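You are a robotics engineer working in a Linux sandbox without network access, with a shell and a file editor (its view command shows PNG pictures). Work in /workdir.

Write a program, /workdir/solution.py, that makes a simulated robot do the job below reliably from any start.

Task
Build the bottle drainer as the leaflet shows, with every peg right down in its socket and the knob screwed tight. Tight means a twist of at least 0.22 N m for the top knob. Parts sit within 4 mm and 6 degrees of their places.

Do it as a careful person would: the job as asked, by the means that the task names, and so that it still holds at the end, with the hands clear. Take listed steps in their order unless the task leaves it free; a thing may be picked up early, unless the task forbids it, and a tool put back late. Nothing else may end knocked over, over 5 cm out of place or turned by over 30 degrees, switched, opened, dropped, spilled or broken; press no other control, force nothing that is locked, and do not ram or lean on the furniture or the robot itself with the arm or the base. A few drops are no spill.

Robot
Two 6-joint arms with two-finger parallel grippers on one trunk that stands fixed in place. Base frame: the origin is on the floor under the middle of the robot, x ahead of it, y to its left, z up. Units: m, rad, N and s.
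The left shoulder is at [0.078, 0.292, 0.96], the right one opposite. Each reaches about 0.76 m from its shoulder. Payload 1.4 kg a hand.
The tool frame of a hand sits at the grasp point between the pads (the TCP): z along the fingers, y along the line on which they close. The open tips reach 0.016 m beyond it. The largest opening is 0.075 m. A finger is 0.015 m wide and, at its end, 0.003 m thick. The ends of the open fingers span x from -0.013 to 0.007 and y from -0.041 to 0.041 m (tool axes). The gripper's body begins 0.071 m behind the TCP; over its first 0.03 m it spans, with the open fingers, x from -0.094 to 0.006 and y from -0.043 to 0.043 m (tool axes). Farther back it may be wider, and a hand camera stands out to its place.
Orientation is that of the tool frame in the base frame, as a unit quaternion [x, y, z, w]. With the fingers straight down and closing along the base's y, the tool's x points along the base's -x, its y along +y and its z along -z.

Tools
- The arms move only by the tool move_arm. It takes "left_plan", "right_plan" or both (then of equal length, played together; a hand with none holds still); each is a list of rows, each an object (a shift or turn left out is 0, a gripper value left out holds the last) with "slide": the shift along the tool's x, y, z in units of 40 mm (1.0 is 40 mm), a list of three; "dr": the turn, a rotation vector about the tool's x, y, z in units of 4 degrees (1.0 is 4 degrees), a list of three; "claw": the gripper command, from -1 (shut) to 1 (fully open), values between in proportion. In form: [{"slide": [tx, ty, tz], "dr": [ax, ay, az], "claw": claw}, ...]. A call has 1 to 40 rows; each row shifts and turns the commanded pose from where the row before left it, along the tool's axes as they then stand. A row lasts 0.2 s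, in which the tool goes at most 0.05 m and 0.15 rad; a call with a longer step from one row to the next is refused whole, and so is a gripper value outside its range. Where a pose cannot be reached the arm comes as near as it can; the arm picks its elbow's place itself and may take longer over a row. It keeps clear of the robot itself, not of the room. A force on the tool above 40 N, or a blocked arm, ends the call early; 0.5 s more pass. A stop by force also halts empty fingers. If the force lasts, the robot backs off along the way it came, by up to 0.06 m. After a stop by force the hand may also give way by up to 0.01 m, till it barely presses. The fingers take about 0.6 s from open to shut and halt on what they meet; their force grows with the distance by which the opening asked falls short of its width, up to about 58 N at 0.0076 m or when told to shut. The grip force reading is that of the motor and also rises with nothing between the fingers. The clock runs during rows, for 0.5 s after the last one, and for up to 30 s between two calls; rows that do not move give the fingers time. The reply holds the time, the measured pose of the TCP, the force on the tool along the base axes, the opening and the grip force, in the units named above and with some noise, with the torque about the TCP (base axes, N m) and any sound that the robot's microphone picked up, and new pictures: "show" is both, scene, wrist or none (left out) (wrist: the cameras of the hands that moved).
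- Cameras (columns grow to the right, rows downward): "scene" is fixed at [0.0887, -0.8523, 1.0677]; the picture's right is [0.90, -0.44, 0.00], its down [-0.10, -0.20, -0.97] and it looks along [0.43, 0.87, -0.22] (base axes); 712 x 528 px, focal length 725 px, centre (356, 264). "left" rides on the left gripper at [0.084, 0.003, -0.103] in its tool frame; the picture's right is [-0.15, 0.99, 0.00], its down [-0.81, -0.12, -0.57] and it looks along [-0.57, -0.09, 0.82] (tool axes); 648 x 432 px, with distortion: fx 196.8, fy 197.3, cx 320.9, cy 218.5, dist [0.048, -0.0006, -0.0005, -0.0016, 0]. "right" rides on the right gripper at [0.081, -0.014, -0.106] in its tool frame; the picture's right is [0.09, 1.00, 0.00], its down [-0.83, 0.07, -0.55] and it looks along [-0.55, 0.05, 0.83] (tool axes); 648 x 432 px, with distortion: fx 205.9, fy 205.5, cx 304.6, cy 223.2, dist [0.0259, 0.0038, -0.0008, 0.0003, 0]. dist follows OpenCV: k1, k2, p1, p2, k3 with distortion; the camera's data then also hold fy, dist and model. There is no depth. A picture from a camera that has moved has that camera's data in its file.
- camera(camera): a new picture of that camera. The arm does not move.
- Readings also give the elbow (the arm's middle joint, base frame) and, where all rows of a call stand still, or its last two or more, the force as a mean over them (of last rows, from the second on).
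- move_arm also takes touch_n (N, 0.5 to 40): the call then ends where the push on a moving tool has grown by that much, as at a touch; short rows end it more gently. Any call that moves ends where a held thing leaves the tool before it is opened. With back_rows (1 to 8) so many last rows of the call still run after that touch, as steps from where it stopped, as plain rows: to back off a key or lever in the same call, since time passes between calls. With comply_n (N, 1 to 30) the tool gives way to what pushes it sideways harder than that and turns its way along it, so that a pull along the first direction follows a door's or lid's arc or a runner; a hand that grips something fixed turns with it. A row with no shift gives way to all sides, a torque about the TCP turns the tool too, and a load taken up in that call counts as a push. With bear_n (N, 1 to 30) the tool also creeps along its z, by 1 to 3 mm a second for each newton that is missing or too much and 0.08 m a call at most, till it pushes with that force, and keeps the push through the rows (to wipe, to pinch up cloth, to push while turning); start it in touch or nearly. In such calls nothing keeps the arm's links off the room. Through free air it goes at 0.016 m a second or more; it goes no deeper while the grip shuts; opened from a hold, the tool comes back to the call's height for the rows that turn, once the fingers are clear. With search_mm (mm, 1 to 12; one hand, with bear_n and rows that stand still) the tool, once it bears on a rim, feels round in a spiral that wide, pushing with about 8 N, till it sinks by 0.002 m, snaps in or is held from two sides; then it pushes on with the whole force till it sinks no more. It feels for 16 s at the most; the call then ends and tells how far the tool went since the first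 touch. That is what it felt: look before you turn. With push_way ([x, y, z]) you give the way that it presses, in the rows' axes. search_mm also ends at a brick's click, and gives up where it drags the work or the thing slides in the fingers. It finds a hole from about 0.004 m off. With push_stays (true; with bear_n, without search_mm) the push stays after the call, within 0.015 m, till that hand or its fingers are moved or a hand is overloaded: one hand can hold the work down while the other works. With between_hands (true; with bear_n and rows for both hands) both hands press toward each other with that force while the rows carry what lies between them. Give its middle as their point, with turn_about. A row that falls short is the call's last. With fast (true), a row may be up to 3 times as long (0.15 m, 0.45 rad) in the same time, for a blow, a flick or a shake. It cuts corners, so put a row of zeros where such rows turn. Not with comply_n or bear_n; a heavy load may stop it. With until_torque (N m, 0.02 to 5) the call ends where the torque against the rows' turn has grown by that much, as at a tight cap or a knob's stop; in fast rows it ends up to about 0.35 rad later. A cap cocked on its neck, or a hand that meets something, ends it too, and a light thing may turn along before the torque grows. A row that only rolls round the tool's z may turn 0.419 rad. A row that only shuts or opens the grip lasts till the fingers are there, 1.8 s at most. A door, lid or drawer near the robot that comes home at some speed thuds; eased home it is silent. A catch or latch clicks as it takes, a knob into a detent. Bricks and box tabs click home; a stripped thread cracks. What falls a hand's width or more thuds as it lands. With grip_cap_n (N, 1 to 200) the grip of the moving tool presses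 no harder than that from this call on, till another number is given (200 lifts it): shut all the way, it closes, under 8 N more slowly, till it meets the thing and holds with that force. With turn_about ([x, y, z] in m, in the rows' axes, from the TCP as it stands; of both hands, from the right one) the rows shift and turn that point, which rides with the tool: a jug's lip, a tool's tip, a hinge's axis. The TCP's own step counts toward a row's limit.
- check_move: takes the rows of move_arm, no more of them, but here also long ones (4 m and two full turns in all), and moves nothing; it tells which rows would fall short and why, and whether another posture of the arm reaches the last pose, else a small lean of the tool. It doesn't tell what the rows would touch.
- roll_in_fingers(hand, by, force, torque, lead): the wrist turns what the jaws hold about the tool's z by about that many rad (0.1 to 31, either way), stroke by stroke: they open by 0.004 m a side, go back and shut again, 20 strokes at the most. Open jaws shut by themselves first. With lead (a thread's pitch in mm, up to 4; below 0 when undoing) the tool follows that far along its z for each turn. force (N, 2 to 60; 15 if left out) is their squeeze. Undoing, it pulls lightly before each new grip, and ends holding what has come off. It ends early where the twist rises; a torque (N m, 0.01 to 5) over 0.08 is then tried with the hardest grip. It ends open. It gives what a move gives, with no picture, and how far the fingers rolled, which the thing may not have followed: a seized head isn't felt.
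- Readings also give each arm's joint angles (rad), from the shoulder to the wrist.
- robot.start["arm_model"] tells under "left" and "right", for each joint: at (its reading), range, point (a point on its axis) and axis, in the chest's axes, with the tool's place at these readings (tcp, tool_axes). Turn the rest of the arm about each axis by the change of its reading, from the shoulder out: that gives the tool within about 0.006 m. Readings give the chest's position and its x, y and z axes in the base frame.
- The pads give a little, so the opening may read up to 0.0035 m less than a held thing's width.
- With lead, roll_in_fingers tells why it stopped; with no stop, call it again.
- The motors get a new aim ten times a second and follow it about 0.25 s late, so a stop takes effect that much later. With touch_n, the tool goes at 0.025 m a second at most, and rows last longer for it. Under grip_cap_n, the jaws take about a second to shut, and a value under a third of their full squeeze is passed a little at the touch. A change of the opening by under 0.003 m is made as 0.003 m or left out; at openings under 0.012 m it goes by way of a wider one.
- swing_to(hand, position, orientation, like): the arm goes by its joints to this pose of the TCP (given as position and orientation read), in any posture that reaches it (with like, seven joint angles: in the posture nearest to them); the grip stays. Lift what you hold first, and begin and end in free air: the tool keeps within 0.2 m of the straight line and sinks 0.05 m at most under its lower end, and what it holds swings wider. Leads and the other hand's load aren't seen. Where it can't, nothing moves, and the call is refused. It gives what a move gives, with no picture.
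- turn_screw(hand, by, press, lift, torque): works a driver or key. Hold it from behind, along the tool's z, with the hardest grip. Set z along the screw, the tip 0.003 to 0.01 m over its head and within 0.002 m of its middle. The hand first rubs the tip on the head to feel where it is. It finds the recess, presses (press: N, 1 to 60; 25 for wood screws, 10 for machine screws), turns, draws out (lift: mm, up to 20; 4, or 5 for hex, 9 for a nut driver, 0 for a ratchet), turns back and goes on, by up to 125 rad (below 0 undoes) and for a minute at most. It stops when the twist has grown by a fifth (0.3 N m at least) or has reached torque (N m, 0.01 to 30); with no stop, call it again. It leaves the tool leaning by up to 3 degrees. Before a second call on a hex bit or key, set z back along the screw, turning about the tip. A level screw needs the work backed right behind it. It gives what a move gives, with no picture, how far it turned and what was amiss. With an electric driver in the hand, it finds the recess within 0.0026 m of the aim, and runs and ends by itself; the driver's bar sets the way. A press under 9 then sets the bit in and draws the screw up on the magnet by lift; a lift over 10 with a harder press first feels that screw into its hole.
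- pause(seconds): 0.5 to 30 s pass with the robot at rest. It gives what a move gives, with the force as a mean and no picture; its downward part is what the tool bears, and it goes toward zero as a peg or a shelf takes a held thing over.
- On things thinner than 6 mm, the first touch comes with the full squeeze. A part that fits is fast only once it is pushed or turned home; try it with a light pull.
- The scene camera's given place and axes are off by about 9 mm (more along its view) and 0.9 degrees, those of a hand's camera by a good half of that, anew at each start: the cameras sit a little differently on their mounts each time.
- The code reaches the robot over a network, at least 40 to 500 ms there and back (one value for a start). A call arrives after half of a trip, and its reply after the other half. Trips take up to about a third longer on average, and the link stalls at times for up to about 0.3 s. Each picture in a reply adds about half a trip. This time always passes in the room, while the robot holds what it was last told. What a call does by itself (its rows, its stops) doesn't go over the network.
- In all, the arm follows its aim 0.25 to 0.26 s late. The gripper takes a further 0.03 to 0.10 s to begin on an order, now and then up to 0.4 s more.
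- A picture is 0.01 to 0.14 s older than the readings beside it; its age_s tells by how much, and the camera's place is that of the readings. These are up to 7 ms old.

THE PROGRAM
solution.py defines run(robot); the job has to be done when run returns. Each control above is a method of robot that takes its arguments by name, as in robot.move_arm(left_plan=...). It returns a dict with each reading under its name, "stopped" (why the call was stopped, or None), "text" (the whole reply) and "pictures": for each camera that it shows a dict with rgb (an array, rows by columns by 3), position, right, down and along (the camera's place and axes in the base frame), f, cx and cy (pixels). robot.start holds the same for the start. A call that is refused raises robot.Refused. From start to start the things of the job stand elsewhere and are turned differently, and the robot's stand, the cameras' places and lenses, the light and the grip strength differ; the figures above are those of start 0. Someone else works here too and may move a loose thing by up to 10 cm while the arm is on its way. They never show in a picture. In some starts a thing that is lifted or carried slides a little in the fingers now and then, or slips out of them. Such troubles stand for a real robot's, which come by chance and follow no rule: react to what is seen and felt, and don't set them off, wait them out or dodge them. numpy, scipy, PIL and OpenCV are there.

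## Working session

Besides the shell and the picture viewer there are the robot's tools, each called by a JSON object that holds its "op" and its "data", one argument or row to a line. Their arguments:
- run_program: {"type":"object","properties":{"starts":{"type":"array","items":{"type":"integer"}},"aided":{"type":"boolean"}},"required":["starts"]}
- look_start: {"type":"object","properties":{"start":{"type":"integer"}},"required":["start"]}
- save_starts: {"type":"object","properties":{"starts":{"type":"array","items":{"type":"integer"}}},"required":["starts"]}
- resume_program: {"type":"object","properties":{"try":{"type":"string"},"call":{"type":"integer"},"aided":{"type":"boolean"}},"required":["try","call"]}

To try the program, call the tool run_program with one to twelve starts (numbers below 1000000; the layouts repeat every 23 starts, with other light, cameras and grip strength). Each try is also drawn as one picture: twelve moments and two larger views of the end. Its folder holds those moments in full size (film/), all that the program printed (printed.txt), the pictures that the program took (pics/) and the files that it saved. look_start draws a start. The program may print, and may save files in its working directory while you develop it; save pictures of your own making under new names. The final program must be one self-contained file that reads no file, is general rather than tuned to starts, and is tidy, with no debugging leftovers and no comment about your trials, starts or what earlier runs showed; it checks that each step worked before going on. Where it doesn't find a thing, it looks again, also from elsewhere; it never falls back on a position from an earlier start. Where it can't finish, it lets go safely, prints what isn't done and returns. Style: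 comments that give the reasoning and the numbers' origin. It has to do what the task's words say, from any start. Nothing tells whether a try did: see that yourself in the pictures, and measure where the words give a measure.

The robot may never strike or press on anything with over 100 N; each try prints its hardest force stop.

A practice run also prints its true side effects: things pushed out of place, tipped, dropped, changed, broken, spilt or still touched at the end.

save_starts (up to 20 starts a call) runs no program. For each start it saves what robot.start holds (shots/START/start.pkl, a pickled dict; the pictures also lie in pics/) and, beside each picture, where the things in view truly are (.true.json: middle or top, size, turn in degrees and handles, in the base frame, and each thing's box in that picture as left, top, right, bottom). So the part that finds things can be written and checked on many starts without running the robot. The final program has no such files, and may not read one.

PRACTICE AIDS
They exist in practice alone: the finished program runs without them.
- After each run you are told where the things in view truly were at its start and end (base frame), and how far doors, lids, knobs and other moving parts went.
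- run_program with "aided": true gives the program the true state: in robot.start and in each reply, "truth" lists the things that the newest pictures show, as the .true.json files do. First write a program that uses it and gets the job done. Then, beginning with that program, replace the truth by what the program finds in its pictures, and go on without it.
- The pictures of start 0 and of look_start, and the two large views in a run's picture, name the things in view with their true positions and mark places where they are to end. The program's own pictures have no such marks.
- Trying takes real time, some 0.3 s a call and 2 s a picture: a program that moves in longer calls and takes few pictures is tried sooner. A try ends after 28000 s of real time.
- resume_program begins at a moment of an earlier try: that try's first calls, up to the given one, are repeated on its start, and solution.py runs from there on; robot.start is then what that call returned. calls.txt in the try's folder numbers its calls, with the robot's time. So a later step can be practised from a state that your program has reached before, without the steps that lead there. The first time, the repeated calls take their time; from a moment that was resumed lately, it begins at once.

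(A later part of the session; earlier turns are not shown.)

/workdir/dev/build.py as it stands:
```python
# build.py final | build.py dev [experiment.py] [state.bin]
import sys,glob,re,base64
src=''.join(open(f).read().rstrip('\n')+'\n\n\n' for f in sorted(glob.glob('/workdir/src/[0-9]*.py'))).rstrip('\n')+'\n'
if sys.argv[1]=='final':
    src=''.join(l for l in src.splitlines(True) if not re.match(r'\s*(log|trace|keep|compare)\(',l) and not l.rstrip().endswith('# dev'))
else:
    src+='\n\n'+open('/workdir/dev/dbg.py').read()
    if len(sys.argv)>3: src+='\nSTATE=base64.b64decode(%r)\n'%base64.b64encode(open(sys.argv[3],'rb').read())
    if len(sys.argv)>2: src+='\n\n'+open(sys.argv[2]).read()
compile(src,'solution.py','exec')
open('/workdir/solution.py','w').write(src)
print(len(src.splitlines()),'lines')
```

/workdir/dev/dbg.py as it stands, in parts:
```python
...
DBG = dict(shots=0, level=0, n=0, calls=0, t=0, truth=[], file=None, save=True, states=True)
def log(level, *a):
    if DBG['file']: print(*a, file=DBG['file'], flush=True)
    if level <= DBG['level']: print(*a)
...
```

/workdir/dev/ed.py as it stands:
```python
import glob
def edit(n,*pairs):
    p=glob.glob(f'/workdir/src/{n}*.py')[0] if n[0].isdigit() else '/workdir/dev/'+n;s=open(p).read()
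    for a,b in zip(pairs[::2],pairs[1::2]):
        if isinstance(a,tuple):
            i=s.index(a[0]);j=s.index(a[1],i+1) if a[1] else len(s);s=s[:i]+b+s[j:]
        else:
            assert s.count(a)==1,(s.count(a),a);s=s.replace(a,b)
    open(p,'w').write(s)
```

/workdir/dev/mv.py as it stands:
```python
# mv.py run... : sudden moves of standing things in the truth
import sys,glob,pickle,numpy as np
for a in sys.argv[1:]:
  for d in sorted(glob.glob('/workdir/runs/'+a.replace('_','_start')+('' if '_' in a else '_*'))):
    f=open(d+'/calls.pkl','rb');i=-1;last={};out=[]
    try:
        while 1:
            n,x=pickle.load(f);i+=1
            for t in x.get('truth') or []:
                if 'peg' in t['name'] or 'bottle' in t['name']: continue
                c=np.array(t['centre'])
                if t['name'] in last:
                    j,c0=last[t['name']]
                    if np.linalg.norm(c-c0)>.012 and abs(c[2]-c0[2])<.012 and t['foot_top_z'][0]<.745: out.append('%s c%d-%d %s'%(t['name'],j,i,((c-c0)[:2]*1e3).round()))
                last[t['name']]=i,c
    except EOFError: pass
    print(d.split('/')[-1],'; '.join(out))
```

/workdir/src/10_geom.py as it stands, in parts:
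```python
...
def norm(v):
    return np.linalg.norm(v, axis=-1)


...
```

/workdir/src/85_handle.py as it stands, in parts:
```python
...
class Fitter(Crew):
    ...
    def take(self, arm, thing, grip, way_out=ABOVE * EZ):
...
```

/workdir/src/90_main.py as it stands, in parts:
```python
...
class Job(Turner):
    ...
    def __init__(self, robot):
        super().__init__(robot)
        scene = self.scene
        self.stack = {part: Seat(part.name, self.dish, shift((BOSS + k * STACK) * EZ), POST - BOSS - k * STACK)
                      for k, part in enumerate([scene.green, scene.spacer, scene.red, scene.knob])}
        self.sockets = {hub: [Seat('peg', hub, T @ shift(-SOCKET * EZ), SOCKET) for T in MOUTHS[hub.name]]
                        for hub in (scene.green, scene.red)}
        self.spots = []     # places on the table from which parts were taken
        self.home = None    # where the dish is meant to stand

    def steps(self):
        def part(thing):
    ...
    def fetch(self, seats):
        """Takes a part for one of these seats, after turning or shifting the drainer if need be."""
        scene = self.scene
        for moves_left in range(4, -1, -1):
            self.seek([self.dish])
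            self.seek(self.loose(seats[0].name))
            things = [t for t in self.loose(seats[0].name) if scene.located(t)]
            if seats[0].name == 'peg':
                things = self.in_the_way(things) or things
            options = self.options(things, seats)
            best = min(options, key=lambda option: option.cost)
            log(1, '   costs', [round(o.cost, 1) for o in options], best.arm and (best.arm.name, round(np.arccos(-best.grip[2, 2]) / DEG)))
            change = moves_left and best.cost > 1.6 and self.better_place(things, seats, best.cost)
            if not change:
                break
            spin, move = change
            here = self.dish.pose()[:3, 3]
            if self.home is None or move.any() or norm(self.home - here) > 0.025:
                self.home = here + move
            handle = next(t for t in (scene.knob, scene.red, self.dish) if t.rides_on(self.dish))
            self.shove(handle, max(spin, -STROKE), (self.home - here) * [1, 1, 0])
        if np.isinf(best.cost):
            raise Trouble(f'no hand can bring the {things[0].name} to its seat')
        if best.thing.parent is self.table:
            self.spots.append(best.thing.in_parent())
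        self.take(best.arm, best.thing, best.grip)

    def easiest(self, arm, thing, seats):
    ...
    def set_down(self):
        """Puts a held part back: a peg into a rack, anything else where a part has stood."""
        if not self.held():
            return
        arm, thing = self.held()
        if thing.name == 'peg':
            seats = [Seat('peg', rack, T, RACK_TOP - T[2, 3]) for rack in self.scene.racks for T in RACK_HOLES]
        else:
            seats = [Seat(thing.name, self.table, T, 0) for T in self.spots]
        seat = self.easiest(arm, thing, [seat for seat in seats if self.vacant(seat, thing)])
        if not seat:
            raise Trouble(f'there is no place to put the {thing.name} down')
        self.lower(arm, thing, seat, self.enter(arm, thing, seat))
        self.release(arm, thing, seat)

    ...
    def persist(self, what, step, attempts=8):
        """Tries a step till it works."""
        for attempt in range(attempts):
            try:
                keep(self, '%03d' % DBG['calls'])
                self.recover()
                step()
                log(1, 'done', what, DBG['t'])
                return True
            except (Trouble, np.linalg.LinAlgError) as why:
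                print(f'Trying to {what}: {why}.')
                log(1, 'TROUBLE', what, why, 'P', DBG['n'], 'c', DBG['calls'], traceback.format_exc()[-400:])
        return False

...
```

View /workdir/dev/a.jpg

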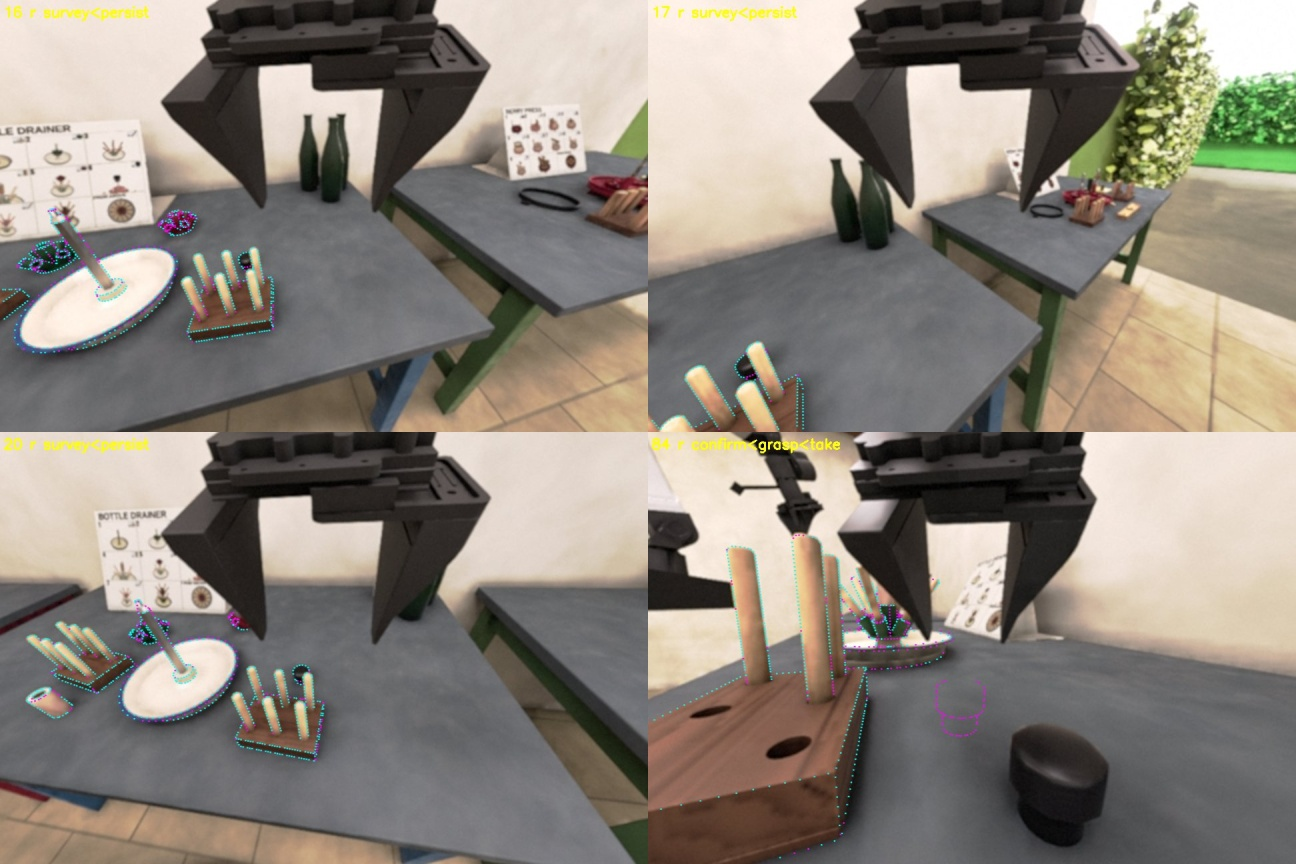

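```bash
cd /workdir/dev && cat > e.py <<'E'
from ed import edit
edit('90','''        self.home = None    # where the dish is meant to stand
''','''        self.home = None    # where the dish is meant to stand
        self.tries = 0      # how often the held part has been offered to a seat
''','''        self.take(best.arm, best.thing, best.grip)
''','''        self.tries = 0
        self.take(best.arm, best.thing, best.grip)
''','''            if not seat:
                self.set_down()
''','''            self.tries += 1
            if not seat or self.tries > 2:
                self.tries = 1
                self.set_down()
''')
edit('dbg.py',"def log(level, *a):","def log(level, *a):")
edit('90',"traceback.format_exc()[-400:]","'<'.join(f.name for f in traceback.extract_tb(why.__traceback__)[::-1])")
edit('mv.py',"if np.linalg.norm(c-c0)>.012","if np.linalg.norm(c-c0)>(.045 if 'dish' in t['name'] or t['foot_top_z'][0]>.735 else .008)")
E
python e.py; cd .. && python dev/build.py dev
```

```text
2356 lines
```

{"op": "run_program", "data": {
  "starts": [2,3,4,5,9,10,11,12,13,14],
  "aided": true
}}

```text
start 2: the program ran to its end; ended at 1590 s after 777 calls; force stops 0; side effects: none; picture: runs/025_start2/film.png
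truly, at the start (base frame, m): drip dish middle [0.556, 0.007, 0.829], turned -116.0 degrees; green hub middle [0.638, -0.206, 0.749], turned 43.0 degrees; red hub middle [0.648, 0.182, 0.749], turned -68.0 degrees; drainer peg middle [0.433, 0.295, 0.787], turned -148.0 degrees; drainer peg middle [0.487, 0.294, 0.787], turned 114.0 degrees; drainer peg middle [0.432, 0.247, 0.787], turned -175.0 degrees; drainer peg middle [0.486, 0.246, 0.787], turned 117.0 degrees; drainer peg middle [0.431, 0.198, 0.787], turned 33.0 degrees; drainer peg middle [0.485, 0.197, 0.787], turned 51.0 degrees; drainer peg middle [0.456, -0.17, 0.787], turned 16.0 degrees; drainer peg middle [0.506, -0.19, 0.787], turned -23.0 degrees; drainer peg middle [0.438, -0.215, 0.787], turned -133.0 degrees; drainer peg middle [0.489, -0.235, 0.787], turned 2.0 degrees; drainer peg middle [0.421, -0.26, 0.787], turned 99.0 degrees; drainer peg middle [0.471, -0.28, 0.787], turned 19.0 degrees; wooden spacer middle [0.723, -0.314, 0.749], turned 106.0 degrees
truly, at the end (base frame, m): drip dish middle [0.549, 0.009, 0.829], turned -22.0 degrees; green hub middle [0.549, 0.009, 0.781], turned 100.0 degrees; red hub middle [0.549, 0.01, 0.9], turned 98.0 degrees; drainer peg middle [0.501, -0.032, 0.813], turned -58.0 degrees; drainer peg middle [0.49, 0.03, 0.813], turned -152.0 degrees; drainer peg middle [0.524, -0.05, 0.931], turned 154.0 degrees; drainer peg middle [0.589, -0.041, 0.931], turned -75.0 degrees; drainer peg middle [0.485, 0.001, 0.931], turned -91.0 degrees; drainer peg middle [0.614, 0.018, 0.931], turned -158.0 degrees; drainer peg middle [0.56, -0.054, 0.814], turned 109.0 degrees; drainer peg middle [0.609, -0.013, 0.814], turned 56.0 degrees; drainer peg middle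 [0.574, 0.068, 0.932], turned 27.0 degrees; drainer peg middle [0.538, 0.071, 0.813], turned -151.0 degrees; drainer peg middle [0.51, 0.06, 0.932], turned 44.0 degrees; drainer peg middle [0.598, 0.049, 0.814], turned -123.0 degrees; wooden spacer middle [0.55, 0.01, 0.84], turned -32.0 degrees
Trying to fit peg 3 in the green hub: there is no clear way for the arm.
Trying to fit the red hub: the left arm stopped short (stopped in row 9 (left hand): the held thing left the tool; the commanded pose is now the measured one).
The drainer is built.

start 3: the program ran to its end; ended at 1483 s after 673 calls; force stops 0; side effects: none; picture: runs/025_start3/film.png
truly, at the start (base frame, m): drip dish middle [0.462, -0.093, 0.822], turned -29.0 degrees; green hub middle [0.539, 0.405, 0.749], turned 17.0 degrees; red hub middle [0.695, -0.3, 0.749], turned 17.0 degrees; drainer peg middle [0.435, 0.206, 0.784], turned 72.0 degrees; drainer peg middle [0.481, 0.224, 0.784], turned 140.0 degrees; drainer peg middle [0.452, 0.164, 0.784], turned 176.0 degrees; drainer peg middle [0.498, 0.183, 0.784], turned 176.0 degrees; drainer peg middle [0.469, 0.123, 0.784], turned 138.0 degrees; drainer peg middle [0.514, 0.141, 0.784], turned -71.0 degrees; drainer peg middle [0.435, -0.316, 0.784], turned 149.0 degrees; drainer peg middle [0.469, -0.28, 0.784], turned 38.0 degrees; drainer peg middle [0.468, -0.347, 0.784], turned 172.0 degrees; drainer peg middle [0.502, -0.311, 0.784], turned -96.0 degrees; drainer peg middle [0.5, -0.378, 0.784], turned 8.0 degrees; drainer peg middle [0.534, -0.342, 0.784], turned 86.0 degrees; wooden spacer middle [0.62, 0.268, 0.749], turned -124.0 degrees
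truly, at the end (base frame, m): drip dish middle [0.458, -0.088, 0.822], turned 25.0 degrees; green hub middle [0.458, -0.088, 0.779], turned 23.0 degrees; red hub middle [0.458, -0.087, 0.888], turned -154.0 degrees; drainer peg middle [0.45, -0.145, 0.809], turned 123.0 degrees; drainer peg middle [0.483, -0.14, 0.917], turned 21.0 degrees; drainer peg middle [0.511, -0.065, 0.809], turned -148.0 degrees; drainer peg middle [0.424, -0.136, 0.917], turned 128.0 degrees; drainer peg middle [0.404, -0.11, 0.809], turned -162.0 degrees; drainer peg middle [0.411, -0.052, 0.809], turned 12.0 degrees; drainer peg middle [0.4, -0.083, 0.917], turned 12.0 degrees; drainer peg middle [0.515, -0.091, 0.917], turned -33.0 degrees; drainer peg middle [0.432, -0.035, 0.917], turned 97.0 degrees; drainer peg middle [0.49, -0.039, 0.917], turned -152.0 degrees; drainer peg middle [0.504, -0.123, 0.809], turned 84.0 degrees; drainer peg middle [0.465, -0.03, 0.808], turned -87.0 degrees; wooden spacer middle [0.458, -0.087, 0.833], turned 3.0 degrees
The drainer is built.

start 4: the program ran to its end; ended at 1539 s after 684 calls; force stops 0; side effects: none; picture: runs/025_start4/film.png
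truly, at the start (base frame, m): drip dish middle [0.527, -0.038, 0.812], turned -177.0 degrees; green hub middle [0.632, 0.203, 0.742], turned 110.0 degrees; red hub middle [0.478, -0.244, 0.742], turned -137.0 degrees; drainer peg middle [0.45, 0.266, 0.775], turned 96.0 degrees; drainer peg middle [0.492, 0.288, 0.775], turned 151.0 degrees; drainer peg middle [0.47, 0.228, 0.775], turned 158.0 degrees; drainer peg middle [0.512, 0.25, 0.775], turned -18.0 degrees; drainer peg middle [0.491, 0.19, 0.775], turned 143.0 degrees; drainer peg middle [0.533, 0.212, 0.775], turned 123.0 degrees; drainer peg middle [0.287, -0.221, 0.775], turned 60.0 degrees; drainer peg middle [0.335, -0.223, 0.775], turned -155.0 degrees; drainer peg middle [0.285, -0.264, 0.775], turned -47.0 degrees; drainer peg middle [0.333, -0.266, 0.775], turned -19.0 degrees; drainer peg middle [0.283, -0.307, 0.775], turned 18.0 degrees; drainer peg middle [0.331, -0.309, 0.775], turned 149.0 degrees; wooden spacer middle [0.535, -0.44, 0.742], turned 101.0 degrees
truly, at the end (base frame, m): drip dish middle [0.512, -0.003, 0.812], turned 137.0 degrees; green hub middle [0.512, -0.003, 0.77], turned 75.0 degrees; red hub middle [0.512, -0.004, 0.876], turned -44.0 degrees; drainer peg middle [0.497, 0.051, 0.904], turned -61.0 degrees; drainer peg middle [0.472, -0.045, 0.904], turned 113.0 degrees; drainer peg middle [0.527, -0.059, 0.904], turned 13.0 degrees; drainer peg middle [0.457, 0.011, 0.904], turned -11.0 degrees; drainer peg middle [0.566, 0.011, 0.799], turned 49.0 degrees; drainer peg middle [0.566, -0.017, 0.904], turned 114.0 degrees; drainer peg middle [0.551, 0.037, 0.904], turned -171.0 degrees; drainer peg middle [0.497, -0.058, 0.799], turned -62.0 degrees; drainer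 peg middle [0.552, -0.043, 0.799], turned -146.0 degrees; top knob middle [0.512, -0.003, 0.918], turned 128.0 degrees; peg block middle [0.306, -0.264, 0.729], turned -93.0 degrees; peg block middle [0.488, 0.239, 0.729], turned -62.0 degrees
Trying to screw the knob tight: the way is beyond the right arm's reach.
The drainer is built.

start 5: the program ran to its end; ended at 1344 s after 698 calls; force stops 0; side effects: none; picture: runs/025_start5/film.png
truly, at the start (base frame, m): drip dish middle [0.501, -0.036, 0.817], turned -97.0 degrees; green hub middle [0.661, -0.255, 0.742], turned 87.0 degrees; red hub middle [0.614, 0.155, 0.742], turned 56.0 degrees; drainer peg middle [0.383, 0.245, 0.778], turned -1.0 degrees; drainer peg middle [0.434, 0.254, 0.778], turned -85.0 degrees; drainer peg middle [0.392, 0.2, 0.778], turned 34.0 degrees; drainer peg middle [0.442, 0.209, 0.778], turned 74.0 degrees; drainer peg middle [0.4, 0.154, 0.778], turned 109.0 degrees; drainer peg middle [0.45, 0.163, 0.778], turned 148.0 degrees; drainer peg middle [0.374, -0.274, 0.778], turned 54.0 degrees; drainer peg middle [0.425, -0.281, 0.778], turned 173.0 degrees; drainer peg middle [0.367, -0.319, 0.778], turned 156.0 degrees; drainer peg middle [0.418, -0.327, 0.778], turned -56.0 degrees; drainer peg middle [0.361, -0.364, 0.778], turned 86.0 degrees; drainer peg middle [0.411, -0.372, 0.778], turned 155.0 degrees; wooden spacer middle [0.468, 0.112, 0.742], turned -105.0 degrees
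truly, at the end (base frame, m): drip dish middle [0.462, -0.029, 0.817], turned 0.0 degrees; green hub middle [0.462, -0.03, 0.773], turned -120.0 degrees; red hub middle [0.463, -0.029, 0.885], turned -120.0 degrees; drainer peg middle [0.463, -0.09, 0.915], turned -34.0 degrees; drainer peg middle [0.403, -0.03, 0.803], turned 5.0 degrees; drainer peg middle [0.41, -0.059, 0.915], turned -9.0 degrees; drainer peg middle [0.516, -0.06, 0.915], turned -70.0 degrees; drainer peg middle [0.492, 0.022, 0.803], turned -108.0 degrees; drainer peg middle [0.516, 0.001, 0.915], turned 78.0 degrees; drainer peg middle [0.463, 0.03, 0.916], turned -68.0 degrees; drainer peg middle [0.433, -0.082, 0.803], turned -27.0 degrees; drainer peg middle [0.411, 0.001, 0.915], turned 59.0 degrees; drainer peg middle [0.433, 0.022, 0.803], turned -91.0 degrees; drainer peg middle [0.492, -0.082, 0.803], turned -76.0 degrees; wooden spacer middle [0.462, -0.029, 0.829], turned -32.0 degrees; top knob middle [0.462, -0.029, 0.93], turned -110.0 degrees
The drainer is built.

start 9: the program ran to its end; ended at 1376 s after 701 calls; force stops 0; side effects: none; picture: runs/025_start9/film.png
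truly, at the start (base frame, m): drip dish middle [0.525, -0.076, 0.826], turned 67.0 degrees; green hub middle [0.65, 0.177, 0.756], turned -29.0 degrees; red hub middle [0.644, -0.296, 0.756], turned -112.0 degrees; drainer peg middle [0.504, 0.236, 0.789], turned 115.0 degrees; drainer peg middle [0.544, 0.212, 0.789], turned -21.0 degrees; drainer peg middle [0.482, 0.199, 0.789], turned 166.0 degrees; drainer peg middle [0.523, 0.175, 0.789], turned -3.0 degrees; drainer peg middle [0.461, 0.163, 0.789], turned -104.0 degrees; drainer peg middle [0.501, 0.139, 0.789], turned -3.0 degrees; drainer peg middle [0.405, -0.245, 0.789], turned 162.0 degrees; drainer peg middle [0.452, -0.238, 0.789], turned -76.0 degrees; drainer peg middle [0.411, -0.287, 0.789], turned 161.0 degrees; drainer peg middle [0.458, -0.28, 0.789], turned 107.0 degrees; drainer peg middle [0.417, -0.329, 0.789], turned -110.0 degrees; drainer peg middle [0.464, -0.322, 0.789], turned 164.0 degrees; wooden spacer middle [0.542, -0.246, 0.756], turned 128.0 degrees
truly, at the end (base frame, m): drip dish middle [0.505, -0.041, 0.826], turned 116.0 degrees; green hub middle [0.505, -0.041, 0.784], turned 54.0 degrees; red hub middle [0.505, -0.042, 0.888], turned 56.0 degrees; drainer peg middle [0.555, -0.017, 0.915], turned -55.0 degrees; drainer peg middle [0.482, 0.009, 0.812], turned 31.0 degrees; drainer peg middle [0.551, -0.073, 0.915], turned 56.0 degrees; drainer peg middle [0.473, -0.086, 0.812], turned 17.0 degrees; drainer peg middle [0.56, -0.047, 0.812], turned -107.0 degrees; drainer peg middle [0.45, -0.036, 0.812], turned 44.0 degrees; drainer peg middle [0.459, -0.011, 0.916], turned 82.0 degrees; drainer peg middle [0.528, -0.091, 0.812], turned -25.0 degrees; drainer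 peg middle [0.537, 0.004, 0.812], turned -73.0 degrees; drainer peg middle [0.455, -0.065, 0.916], turned 66.0 degrees; drainer peg middle [0.509, 0.014, 0.916], turned -171.0 degrees; drainer peg middle [0.501, -0.097, 0.916], turned -177.0 degrees; wooden spacer middle [0.505, -0.041, 0.836], turned -54.0 degrees
Trying to screw the knob tight: the way is beyond the right arm's reach.
The drainer is built.

start 10: the program ran to its end; ended at 1280 s after 648 calls; force stops 0; side effects: none; picture: runs/025_start10/film.png
truly, at the start (base frame, m): drip dish middle [0.463, -0.101, 0.826], turned 106.0 degrees; green hub middle [0.66, 0.106, 0.748], turned 45.0 degrees; red hub middle [0.73, -0.125, 0.748], turned 87.0 degrees; drainer peg middle [0.516, 0.182, 0.785], turned -96.0 degrees; drainer peg middle [0.563, 0.158, 0.785], turned 30.0 degrees; drainer peg middle [0.494, 0.139, 0.785], turned 12.0 degrees; drainer peg middle [0.541, 0.115, 0.785], turned -84.0 degrees; drainer peg middle [0.473, 0.097, 0.785], turned -92.0 degrees; drainer peg middle [0.52, 0.073, 0.785], turned -110.0 degrees; drainer peg middle [0.455, -0.333, 0.785], turned -141.0 degrees; drainer peg middle [0.508, -0.333, 0.785], turned -73.0 degrees; drainer peg middle [0.455, -0.38, 0.785], turned 136.0 degrees; drainer peg middle [0.508, -0.38, 0.785], turned 19.0 degrees; drainer peg middle [0.454, -0.428, 0.785], turned 141.0 degrees; drainer peg middle [0.507, -0.428, 0.785], turned -129.0 degrees; wooden spacer middle [0.587, 0.218, 0.748], turned 131.0 degrees
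truly, at the end (base frame, m): drip dish middle [0.462, -0.091, 0.826], turned 4.0 degrees; green hub middle [0.462, -0.09, 0.78], turned -56.0 degrees; red hub middle [0.462, -0.091, 0.896], turned 4.0 degrees; drainer peg middle [0.497, -0.142, 0.812], turned 148.0 degrees; drainer peg middle [0.562, 0.158, 0.785], turned 30.0 degrees; drainer peg middle [0.524, -0.086, 0.812], turned -104.0 degrees; drainer peg middle [0.54, 0.116, 0.785], turned -83.0 degrees; drainer peg middle [0.489, -0.034, 0.812], turned 120.0 degrees; drainer peg middle [0.519, 0.073, 0.785], turned -110.0 degrees; drainer peg middle [0.4, -0.095, 0.812], turned 126.0 degrees; drainer peg middle [0.427, -0.039, 0.812], turned -146.0 degrees; drainer peg middle [0.435, -0.146, 0.812], turned 117.0 degrees; drainer peg middle [0.391, -0.064, 0.941], turned 83.0 degrees; drainer peg middle [0.41, -0.125, 0.928], turned 154.0 degrees; drainer peg middle [0.461, -0.416, 0.755], turned -101.0 degrees; wooden spacer middle [0.462, -0.091, 0.838], turned 91.0 degrees
Trying to fit peg 2 in the red hub: the peg is not in its seat.
Trying to fit peg 2 in the red hub: the peg has missed its socket.
Trying to fit peg 2 in the red hub: the peg has missed its socket.
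Trying to fit peg 2 in the red hub: the peg couldn't be fitted as it sat in the fingers.
Trying to fit peg 2 in the red hub: the peg is not where it was.
Trying to fit peg 2 in the red hub: the peg is not where it was.
Trying to fit peg 2 in the red hub: the peg is not where it was.
Trying to fit peg 2 in the red hub: the peg is not where it was.
Not done: fit peg 2 in the red hub; fit peg 3 in the red hub; fit peg 4 in the red hub; fit peg 5 in the red hub; fit peg 6 in the red hub; look over the red hub; get every peg of the red hub right down

start 11: the program ran to its end; ended at 1325 s after 663 calls; force stops 0; side effects: none; picture: runs/025_start11/film.png
truly, at the start (base frame, m): drip dish middle [0.475, -0.047, 0.83], turned -98.0 degrees; green hub middle [0.558, 0.22, 0.756], turned -166.0 degrees; red hub middle [0.543, -0.272, 0.756], turned 81.0 degrees; drainer peg middle [0.302, 0.275, 0.791], turned -32.0 degrees; drainer peg middle [0.35, 0.291, 0.791], turned 17.0 degrees; drainer peg middle [0.317, 0.233, 0.791], turned -78.0 degrees; drainer peg middle [0.364, 0.249, 0.791], turned -168.0 degrees; drainer peg middle [0.331, 0.19, 0.791], turned 179.0 degrees; drainer peg middle [0.379, 0.206, 0.791], turned 104.0 degrees; drainer peg middle [0.36, -0.24, 0.791], turned 10.0 degrees; drainer peg middle [0.409, -0.227, 0.791], turned -48.0 degrees; drainer peg middle [0.372, -0.284, 0.791], turned 56.0 degrees; drainer peg middle [0.42, -0.271, 0.791], turned 160.0 degrees; drainer peg middle [0.384, -0.327, 0.791], turned -40.0 degrees; drainer peg middle [0.432, -0.314, 0.791], turned -39.0 degrees; wooden spacer middle [0.67, -0.298, 0.756], turned 100.0 degrees
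truly, at the end (base frame, m): drip dish middle [0.472, -0.043, 0.83], turned 18.0 degrees; green hub middle [0.472, -0.043, 0.786], turned -104.0 degrees; red hub middle [0.472, -0.043, 0.896], turned -102.0 degrees; drainer peg middle [0.432, -0.087, 0.925], turned -75.0 degrees; drainer peg middle [0.49, -0.1, 0.925], turned -39.0 degrees; drainer peg middle [0.487, 0.014, 0.816], turned -20.0 degrees; drainer peg middle [0.53, -0.055, 0.925], turned 100.0 degrees; drainer peg middle [0.458, -0.1, 0.816], turned -49.0 degrees; drainer peg middle [0.416, -0.059, 0.816], turned -103.0 degrees; drainer peg middle [0.414, -0.03, 0.926], turned -108.0 degrees; drainer peg middle [0.514, -0.084, 0.816], turned 94.0 degrees; drainer peg middle [0.511, 0.001, 0.926], turned 25.0 degrees; drainer peg middle [0.528, -0.027, 0.816], turned -94.0 degrees; drainer peg middle [0.454, 0.013, 0.926], turned -66.0 degrees; drainer peg middle [0.43, -0.002, 0.816], turned 164.0 degrees; wooden spacer middle [0.472, -0.043, 0.841], turned -66.0 degrees
Trying to fit the knob: the knob is not where it was.
The drainer is built.

start 12: the program ran to its end; ended at 1509 s after 789 calls; force stops 0; side effects: none; picture: runs/025_start12/film.png
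truly, at the start (base frame, m): drip dish middle [0.584, -0.067, 0.836], turned -83.0 degrees; green hub middle [0.64, 0.221, 0.758], turned 178.0 degrees; red hub middle [0.71, -0.33, 0.758], turned 96.0 degrees; drainer peg middle [0.437, 0.236, 0.795], turned -169.0 degrees; drainer peg middle [0.489, 0.241, 0.795], turned 149.0 degrees; drainer peg middle [0.441, 0.189, 0.795], turned 142.0 degrees; drainer peg middle [0.494, 0.194, 0.795], turned -53.0 degrees; drainer peg middle [0.445, 0.142, 0.795], turned 79.0 degrees; drainer peg middle [0.498, 0.147, 0.795], turned 10.0 degrees; drainer peg middle [0.476, -0.282, 0.795], turned 145.0 degrees; drainer peg middle [0.527, -0.294, 0.795], turned 31.0 degrees; drainer peg middle [0.465, -0.328, 0.795], turned -72.0 degrees; drainer peg middle [0.516, -0.34, 0.795], turned 35.0 degrees; drainer peg middle [0.454, -0.373, 0.795], turned 96.0 degrees; drainer peg middle [0.505, -0.386, 0.795], turned -46.0 degrees; wooden spacer middle [0.616, -0.392, 0.758], turned 164.0 degrees
truly, at the end (base frame, m): drip dish middle [0.493, -0.035, 0.836], turned -47.0 degrees; green hub middle [0.493, -0.035, 0.79], turned -174.0 degrees; red hub middle [0.493, -0.035, 0.905], turned -46.0 degrees; drainer peg middle [0.432, -0.042, 0.821], turned -167.0 degrees; drainer peg middle [0.448, -0.078, 0.936], turned 116.0 degrees; drainer peg middle [0.457, 0.014, 0.821], turned 178.0 degrees; drainer peg middle [0.508, -0.096, 0.936], turned 172.0 degrees; drainer peg middle [0.468, -0.092, 0.821], turned 68.0 degrees; drainer peg middle [0.554, -0.052, 0.936], turned -141.0 degrees; drainer peg middle [0.538, 0.007, 0.937], turned 2.0 degrees; drainer peg middle [0.434, -0.018, 0.936], turned -52.0 degrees; drainer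 peg middle [0.518, 0.02, 0.821], turned 118.0 degrees; drainer peg middle [0.479, 0.025, 0.937], turned -138.0 degrees; drainer peg middle [0.554, -0.029, 0.821], turned -121.0 degrees; drainer peg middle [0.529, -0.085, 0.821], turned -6.0 degrees; wooden spacer middle [0.494, -0.035, 0.847], turned 16.0 degrees
The drainer is built.

start 13: the program ran to its end; ended at 1630 s after 775 calls; force stops 0; side effects: none; picture: runs/025_start13/film.png
truly, at the start (base frame, m): drip dish middle [0.602, -0.205, 0.818], turned -175.0 degrees; green hub middle [0.675, -0.404, 0.742], turned -21.0 degrees; red hub middle [0.295, -0.08, 0.742], turned -44.0 degrees; drainer peg middle [0.401, 0.221, 0.778], turned -180.0 degrees; drainer peg middle [0.451, 0.21, 0.778], turned 150.0 degrees; drainer peg middle [0.391, 0.175, 0.778], turned 107.0 degrees; drainer peg middle [0.442, 0.164, 0.778], turned 4.0 degrees; drainer peg middle [0.381, 0.13, 0.778], turned 69.0 degrees; drainer peg middle [0.432, 0.119, 0.778], turned -66.0 degrees; drainer peg middle [0.284, -0.23, 0.778], turned 94.0 degrees; drainer peg middle [0.334, -0.219, 0.778], turned -90.0 degrees; drainer peg middle [0.294, -0.276, 0.778], turned 28.0 degrees; drainer peg middle [0.344, -0.265, 0.778], turned 112.0 degrees; drainer peg middle [0.304, -0.321, 0.778], turned 38.0 degrees; drainer peg middle [0.354, -0.31, 0.778], turned -63.0 degrees; wooden spacer middle [0.442, 0.024, 0.742], turned -27.0 degrees
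truly, at the end (base frame, m): drip dish middle [0.599, -0.178, 0.818], turned -149.0 degrees; green hub middle [0.599, -0.178, 0.773], turned 31.0 degrees; red hub middle [0.599, -0.178, 0.887], turned 91.0 degrees; drainer peg middle [0.661, -0.177, 0.917], turned 15.0 degrees; drainer peg middle [0.631, -0.231, 0.917], turned -4.0 degrees; drainer peg middle [0.651, -0.147, 0.804], turned 162.0 degrees; drainer peg middle [0.567, -0.125, 0.917], turned 153.0 degrees; drainer peg middle [0.6, -0.239, 0.804], turned 19.0 degrees; drainer peg middle [0.546, -0.149, 0.804], turned -73.0 degrees; drainer peg middle [0.569, -0.231, 0.918], turned 35.0 degrees; drainer peg middle [0.547, -0.21, 0.804], turned -67.0 degrees; drainer peg middle [0.538, -0.179, 0.918], turned 19.0 degrees; drainer peg middle [0.652, -0.208, 0.804], turned -147.0 degrees; drainer peg middle [0.628, -0.125, 0.918], turned -46.0 degrees; drainer peg middle [0.598, -0.118, 0.804], turned 110.0 degrees; wooden spacer middle [0.598, -0.178, 0.83], turned 91.0 degrees
Trying to fit the knob: the knob couldn't be fitted as it sat in the fingers.
The drainer is built.

start 14: the program ran to its end; ended at 1471 s after 691 calls; force stops 0; side effects: none; picture: runs/025_start14/film.png
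truly, at the start (base frame, m): drip dish middle [0.481, 0.071, 0.819], turned -48.0 degrees; green hub middle [0.629, -0.188, 0.75], turned 65.0 degrees; red hub middle [0.613, 0.404, 0.75], turned 172.0 degrees; drainer peg middle [0.424, 0.374, 0.782], turned 65.0 degrees; drainer peg middle [0.47, 0.379, 0.782], turned -105.0 degrees; drainer peg middle [0.428, 0.332, 0.782], turned 49.0 degrees; drainer peg middle [0.475, 0.337, 0.782], turned 161.0 degrees; drainer peg middle [0.433, 0.29, 0.782], turned 74.0 degrees; drainer peg middle [0.479, 0.295, 0.782], turned -178.0 degrees; drainer peg middle [0.456, -0.149, 0.782], turned 61.0 degrees; drainer peg middle [0.503, -0.151, 0.782], turned 72.0 degrees; drainer peg middle [0.454, -0.191, 0.782], turned -138.0 degrees; drainer peg middle [0.501, -0.193, 0.782], turned 165.0 degrees; drainer peg middle [0.453, -0.234, 0.782], turned -141.0 degrees; drainer peg middle [0.499, -0.235, 0.782], turned 7.0 degrees; wooden spacer middle [0.673, -0.3, 0.75], turned -44.0 degrees
truly, at the end (base frame, m): drip dish middle [0.477, 0.066, 0.819], turned -105.0 degrees; green hub middle [0.477, 0.066, 0.778], turned 74.0 degrees; red hub middle [0.477, 0.066, 0.88], turned -165.0 degrees; drainer peg middle [0.437, 0.027, 0.908], turned 13.0 degrees; drainer peg middle [0.493, 0.119, 0.806], turned 171.0 degrees; drainer peg middle [0.531, 0.051, 0.908], turned -71.0 degrees; drainer peg middle [0.463, 0.12, 0.908], turned 24.0 degrees; drainer peg middle [0.53, 0.079, 0.806], turned 3.0 degrees; drainer peg middle [0.517, 0.105, 0.908], turned 140.0 degrees; drainer peg middle [0.439, 0.106, 0.806], turned -29.0 degrees; drainer peg middle [0.424, 0.053, 0.806], turned -38.0 degrees; drainer peg middle [0.515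, 0.027, 0.806], turned -81.0 degrees; drainer peg middle [0.424, 0.08, 0.908], turned 38.0 degrees; drainer peg middle [0.461, 0.014, 0.806], turned 147.0 degrees; drainer peg middle [0.491, 0.013, 0.908], turned 22.0 degrees; wooden spacer middle [0.477, 0.066, 0.829], turned 60.0 degrees
Trying to fit the green hub: the green hub is not where it was.
Trying to fit the knob: the knob has not caught the thread.
Trying to screw the knob tight: the way is beyond the left arm's reach.
The drainer is built.
```

```bash
cd /workdir && grep -h TROUBLE /dev/null; for s in 2 4 9 10 11 13 14; do echo == $s; grep TROUBLE runs/025_start$s/dbg.txt | sed 's/TROUBLE //' | cut -c1-260; done; python dev/mv.py 025
```

```text
== 2
fit peg 3 in the green hub there is no clear way for the arm P 42 c 120 route<go<enter<fill<persist
fit the red hub the left arm stopped short (stopped in row 9 (left hand): the held thing left the tool; the commanded pose is now the measured one) P 78 c 302 play<follow<slide<back_off<take<fetch<fill<<lambda><persist
== 4
screw the knob tight the way is beyond the right arm's reach P 123 c 452 follow<tighten<<lambda><persist
== 9
screw the knob tight the way is beyond the right arm's reach P 132 c 486 follow<tighten<<lambda><persist
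== 10
fit peg 2 in the red hub the peg is not in its seat P 150 c 583 settle<fill<persist
fit peg 2 in the red hub the peg has missed its socket P 155 c 607 press_home<fill<persist
fit peg 2 in the red hub the peg has missed its socket P 157 c 623 press_home<fill<persist
fit peg 2 in the red hub the peg couldn't be fitted as it sat in the fingers P 160 c 639 fill<persist
fit peg 2 in the red hub the peg is not where it was P 161 c 641 confirm<grasp<take<fetch<fill<persist
fit peg 2 in the red hub the peg is not where it was P 162 c 643 confirm<grasp<take<fetch<fill<persist
fit peg 2 in the red hub the peg is not where it was P 163 c 645 confirm<grasp<take<fetch<fill<persist
fit peg 2 in the red hub the peg is not where it was P 164 c 647 confirm<grasp<take<fetch<fill<persist
== 11
fit the knob the knob is not where it was P 85 c 310 confirm<grasp<take<fetch<fill<<lambda><persist
== 13
fit the knob the knob couldn't be fitted as it sat in the fingers P 90 c 338 fill<<lambda><persist
== 14
fit the green hub the green hub is not where it was P 22 c 32 confirm<grasp<take<fetch<fill<<lambda><persist
fit the knob the knob has not caught the thread P 88 c 327 start_knob<fill<<lambda><persist
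screw the knob tight the way is beyond the left arm's reach P 128 c 469 follow<tighten<<lambda><persist
025_start10 
025_start11 
025_start12 
025_start13 
025_start14 green hub c30-31 [-1. 83.]
025_start2 red hub c300-301 [15. -8.]
025_start3 
025_start4 
025_start5 
025_start9 
```

```bash
cd /workdir && python dev/sum.py 025 | grep -v -E "^P[0-9]+ c[0-9]+ peg . . (T-?[0-9] )*i\([^ ]* p[^ ]* PR-?[01]..T$" | cut -c1-170
```

```text
== 025_start10
P30 c62 the green g T1 i(-0,-1,-6) i(0,1,-30) PR0.5T
P49 c162 peg 3 g i(-5,3,-2) i(-1,0,-7) p16(-2,-1,-2.0) PR-0.4T
P72 c276 ove the g PR6.0T PR-0.4T PR0.4T PR-1.0T PR-0.1T PR-0.9T PR-0.2T
P98 c384 the red r T0 T0 T0 T0 i(-0,1,-7) i(3,-1,-21) i(-1,1,-16) i(0,-1,-20) i(-1,-0,-12) i(2,0,-20) i(-1,2,-12) i(1,1,-20) i(-1,-0,-12) i(2,1,-21) i(-1,1,-17) i(1,0,-20
P104 c404 the knob t PR6.6T
P135 c512 the knob k T0 T0 T0 T0 T0 T0 T0 T0 T0 T0 T0 T0 T0 T0 T-48
P164 c647 dow what i S1 i(-1,-1,-7) p25(-1,1,8.7) PR11.9T PR4.1F PR2.4F PR2.9F !!not in its seat tip11.6 i(-1,-1,-6) p4(7,-2,-9.0) !!has missed its socket tip4.0 S1 i(-0,
== 025_start11
P36 c90 peg 1 g i(-0,1,-6) p13(-1,-0,-0.9) PR24.9F PR0.9F PR-0.0T
P70 c256 ove the g PR-1.0T PR0.1T PR-0.2T PR-0.2T PR-0.1T PR-0.2T
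P92 c334 the knob t !!not where it was F:knob PR7.4T
P127 c456 the knob k T0 T0 T0 T0 T0 T0 T0 T0 T0 T0 T0 T0 T0 T0 T0 T0 T-95
P160 c625 peg 5 r T4 tip3.2 i(-1,-1,-8) p19(-0,1,-3.6) PR-0.2T
P169 c662 ove the r PR0.0T PR-1.0F PR0.5T PR-0.6T PR-0.6T PR0.0T PR0.3T
== 025_start12
P30 c63 the green g T0 i(1,-1,-9) i(-0,0,-29) PR0.7T
P67 c246 peg 5 g T10 i(-0,2,-6) p25(-5,-1,-2.4) PR25.5F PR3.5F PR0.0F PR3.2F PR0.2T
P78 c295 ove the g PR-0.3T PR-0.2T PR5.6T PR-0.1T PR0.1T PR1.6F PR0.0T PR-0.5T
P101 c383 the knob t T0 PR8.1T
P152 c561 the knob k T0 T0 T0 T0 T0 T0 T0 T0 T0 T0 T0 T0 T0 T0 T0 T0 T0 T0 T0 T0 T0 T0 T0 T0 T-76
P158 c588 peg 1 r i(-0,0,-8) p10(1,-0,-1.4) PR-2.5T
P176 c680 peg 4 r i(-1,-1,-9) p10(0,3,-1.4) PR-2.1T
P196 c788 ove the r PR-1.7F PR0.2T PR-0.7T PR2.6T PR0.1T PR-0.8T PR0.5T
== 025_start13
P70 c268 peg 6 g T10 i(-1,1,-7) p16(-3,0,-4.3) PR-1.0T
P72 c274 ove the g PR-0.4F PR-0.1T PR0.2T PR-0.5F PR0.3T PR-0.1T PR0.0T PR0.0T
P96 c357 the knob t S1 !!sat in the fingers PR8.7T
P151 c549 the knob k T0 T0 T0 T0 T0 T0 T0 T0 T0 T0 T0 T0 T0 T0 T0 T0 T0 T0 T0 T0 T0 T0 T0 T0 T0 T0 T-23
P196 c774 ove the r PR-1.3F PR-0.3T PR-0.8T PR-1.9T PR-1.0T PR0.1T PR-0.4T
== 025_start14
P29 c57 the green g !!not where it was i(1,-0,-7) i(-0,0,-24) PR0.4T
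P70 c260 ove the g PR0.2T PR0.8T PR0.0T PR1.9F PR0.1T PR0.5T PR-0.0T
P91 c340 the knob t !!not caught the thread PR6.7T
P132 c482 the knob k T0 T0 T0 T0 T0 T0 T0 T0 T0 T0 T0 T0 T0 T0 T0 T0 T-10 T-54 !!the left arm's reach T-113
P138 c509 peg 1 r i(0,-0,-8) p10(-1,1,-1.6) PR-2.4T
P151 c567 peg 3 r i(-0,0,-8) p13(-3,-1,-3.9) PR5.0T PR0.3T
P175 c690 ove the r PR3.8F PR0.6T PR-0.1T PR-0.6T PR0.5T PR-1.2F PR-0.2T PR0.2T
== 025_start2
P45 c144 peg 3 g !!way for the arm i(-1,-1,-6) p16(-2,0,-1.2) PR-1.3T
P68 c266 ove the g PR0.2T PR0.2T PR-0.4T PR-0.0T PR28.1T PR-0.1T PR0.5T
P86 c330 the red r !!now the measured one) F:red i(-1,0,-9) i(0,-0,-30) PR-0.1T
P92 c352 the knob t PR8.1F
P143 c530 the knob k T0 T0 T0 T0 T0 T0 T0 T0 T0 T0 T0 T0 T0 T0 T0 T0 T0 T0 T0 T0 T0 T0 T0 T0 T-6
P149 c560 peg 1 r i(-1,-0,-6) p10(-2,0,-1.1) PR-2.4T
P189 c759 ove the r PR3.0F PR0.4T PR-0.6T PR-2.0T PR-0.5T PR-1.3T PR29.8F
P195 c776 eve peg r PR-1.4F PR-1.6F PR-1.1F PR-1.5F PR-2.2F PR-2.5F
== 025_start3
P67 c251 ove the g PR-1.3T PR0.0T PR1.2T PR0.2T PR0.9T PR-0.6T
P87 c323 the knob t PR8.7T
P130 c473 the knob k T0 T0 T0 T0 T0 T0 T0 T0 T0 T0 T0 T0 T0 T0 T0 T0 T0 T0 T0 T0 T-97
P171 c672 ove the r PR0.1F PR0.2T PR-0.4T PR-0.0T PR0.2T PR-0.2F PR0.3T PR-1.6T
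== 025_start4
P69 c258 ove the g PR-0.1T PR-0.0F PR0.1T PR-0.1T PR-0.7F PR0.1T PR-0.2T PR0.0T
P88 c329 the knob t PR5.8T
P126 c462 the knob k T0 T0 T0 T0 T0 T0 T0 T0 T0 T0 T0 T0 T0 T0 T0 T0 T-55 !!the right arm's reach T-83
P170 c683 ove the r PR1.4T PR26.8F PR0.1T PR17.3T PR-0.5T PR0.4T PR0.4T PR-0.6T
== 025_start5
P67 c250 ove the g PR0.1T PR-0.4T PR1.5T PR0.1T PR0.1T PR-0.3T
P85 c316 the space t T0 T-1 T-1 T0 i(-0,0,-8) PR0.6T
P100 c369 the knob t PR7.4T
P137 c498 the knob k T0 T0 T0 T0 T0 T0 T0 T0 T0 T0 T0 T0 T0 T0 T0 T0 T0 T5
P155 c585 peg 3 r i(-0,-0,-8) p10(-1,-0,-0.9) PR-2.2T
P178 c697 ove the r PR0.3T PR-0.2T PR-0.8T PR-0.3T PR-0.6T PR-0.8F PR0.7T
== 025_start9
P40 c123 peg 2 g i(-3,3,-1) i(-1,0,-5) p10(-2,0,-0.3) PR-0.2T
P69 c262 ove the g PR-0.2T PR0.2T PR0.0T PR-0.6F PR0.1F PR-0.1T PR0.3T PR0.1T
P91 c342 the knob t T0 PR6.5T
P135 c496 the knob k T0 T0 T0 T0 T0 T0 T0 T0 T0 T0 T0 T0 T0 T0 T0 T0 T0 T0 T0 T-71 !!the right arm's reach T-83
P176 c700 ove the r PR5.0F PR0.3T PR-0.2T PR-0.6T PR-0.3T PR-0.2T PR-0.1T
```

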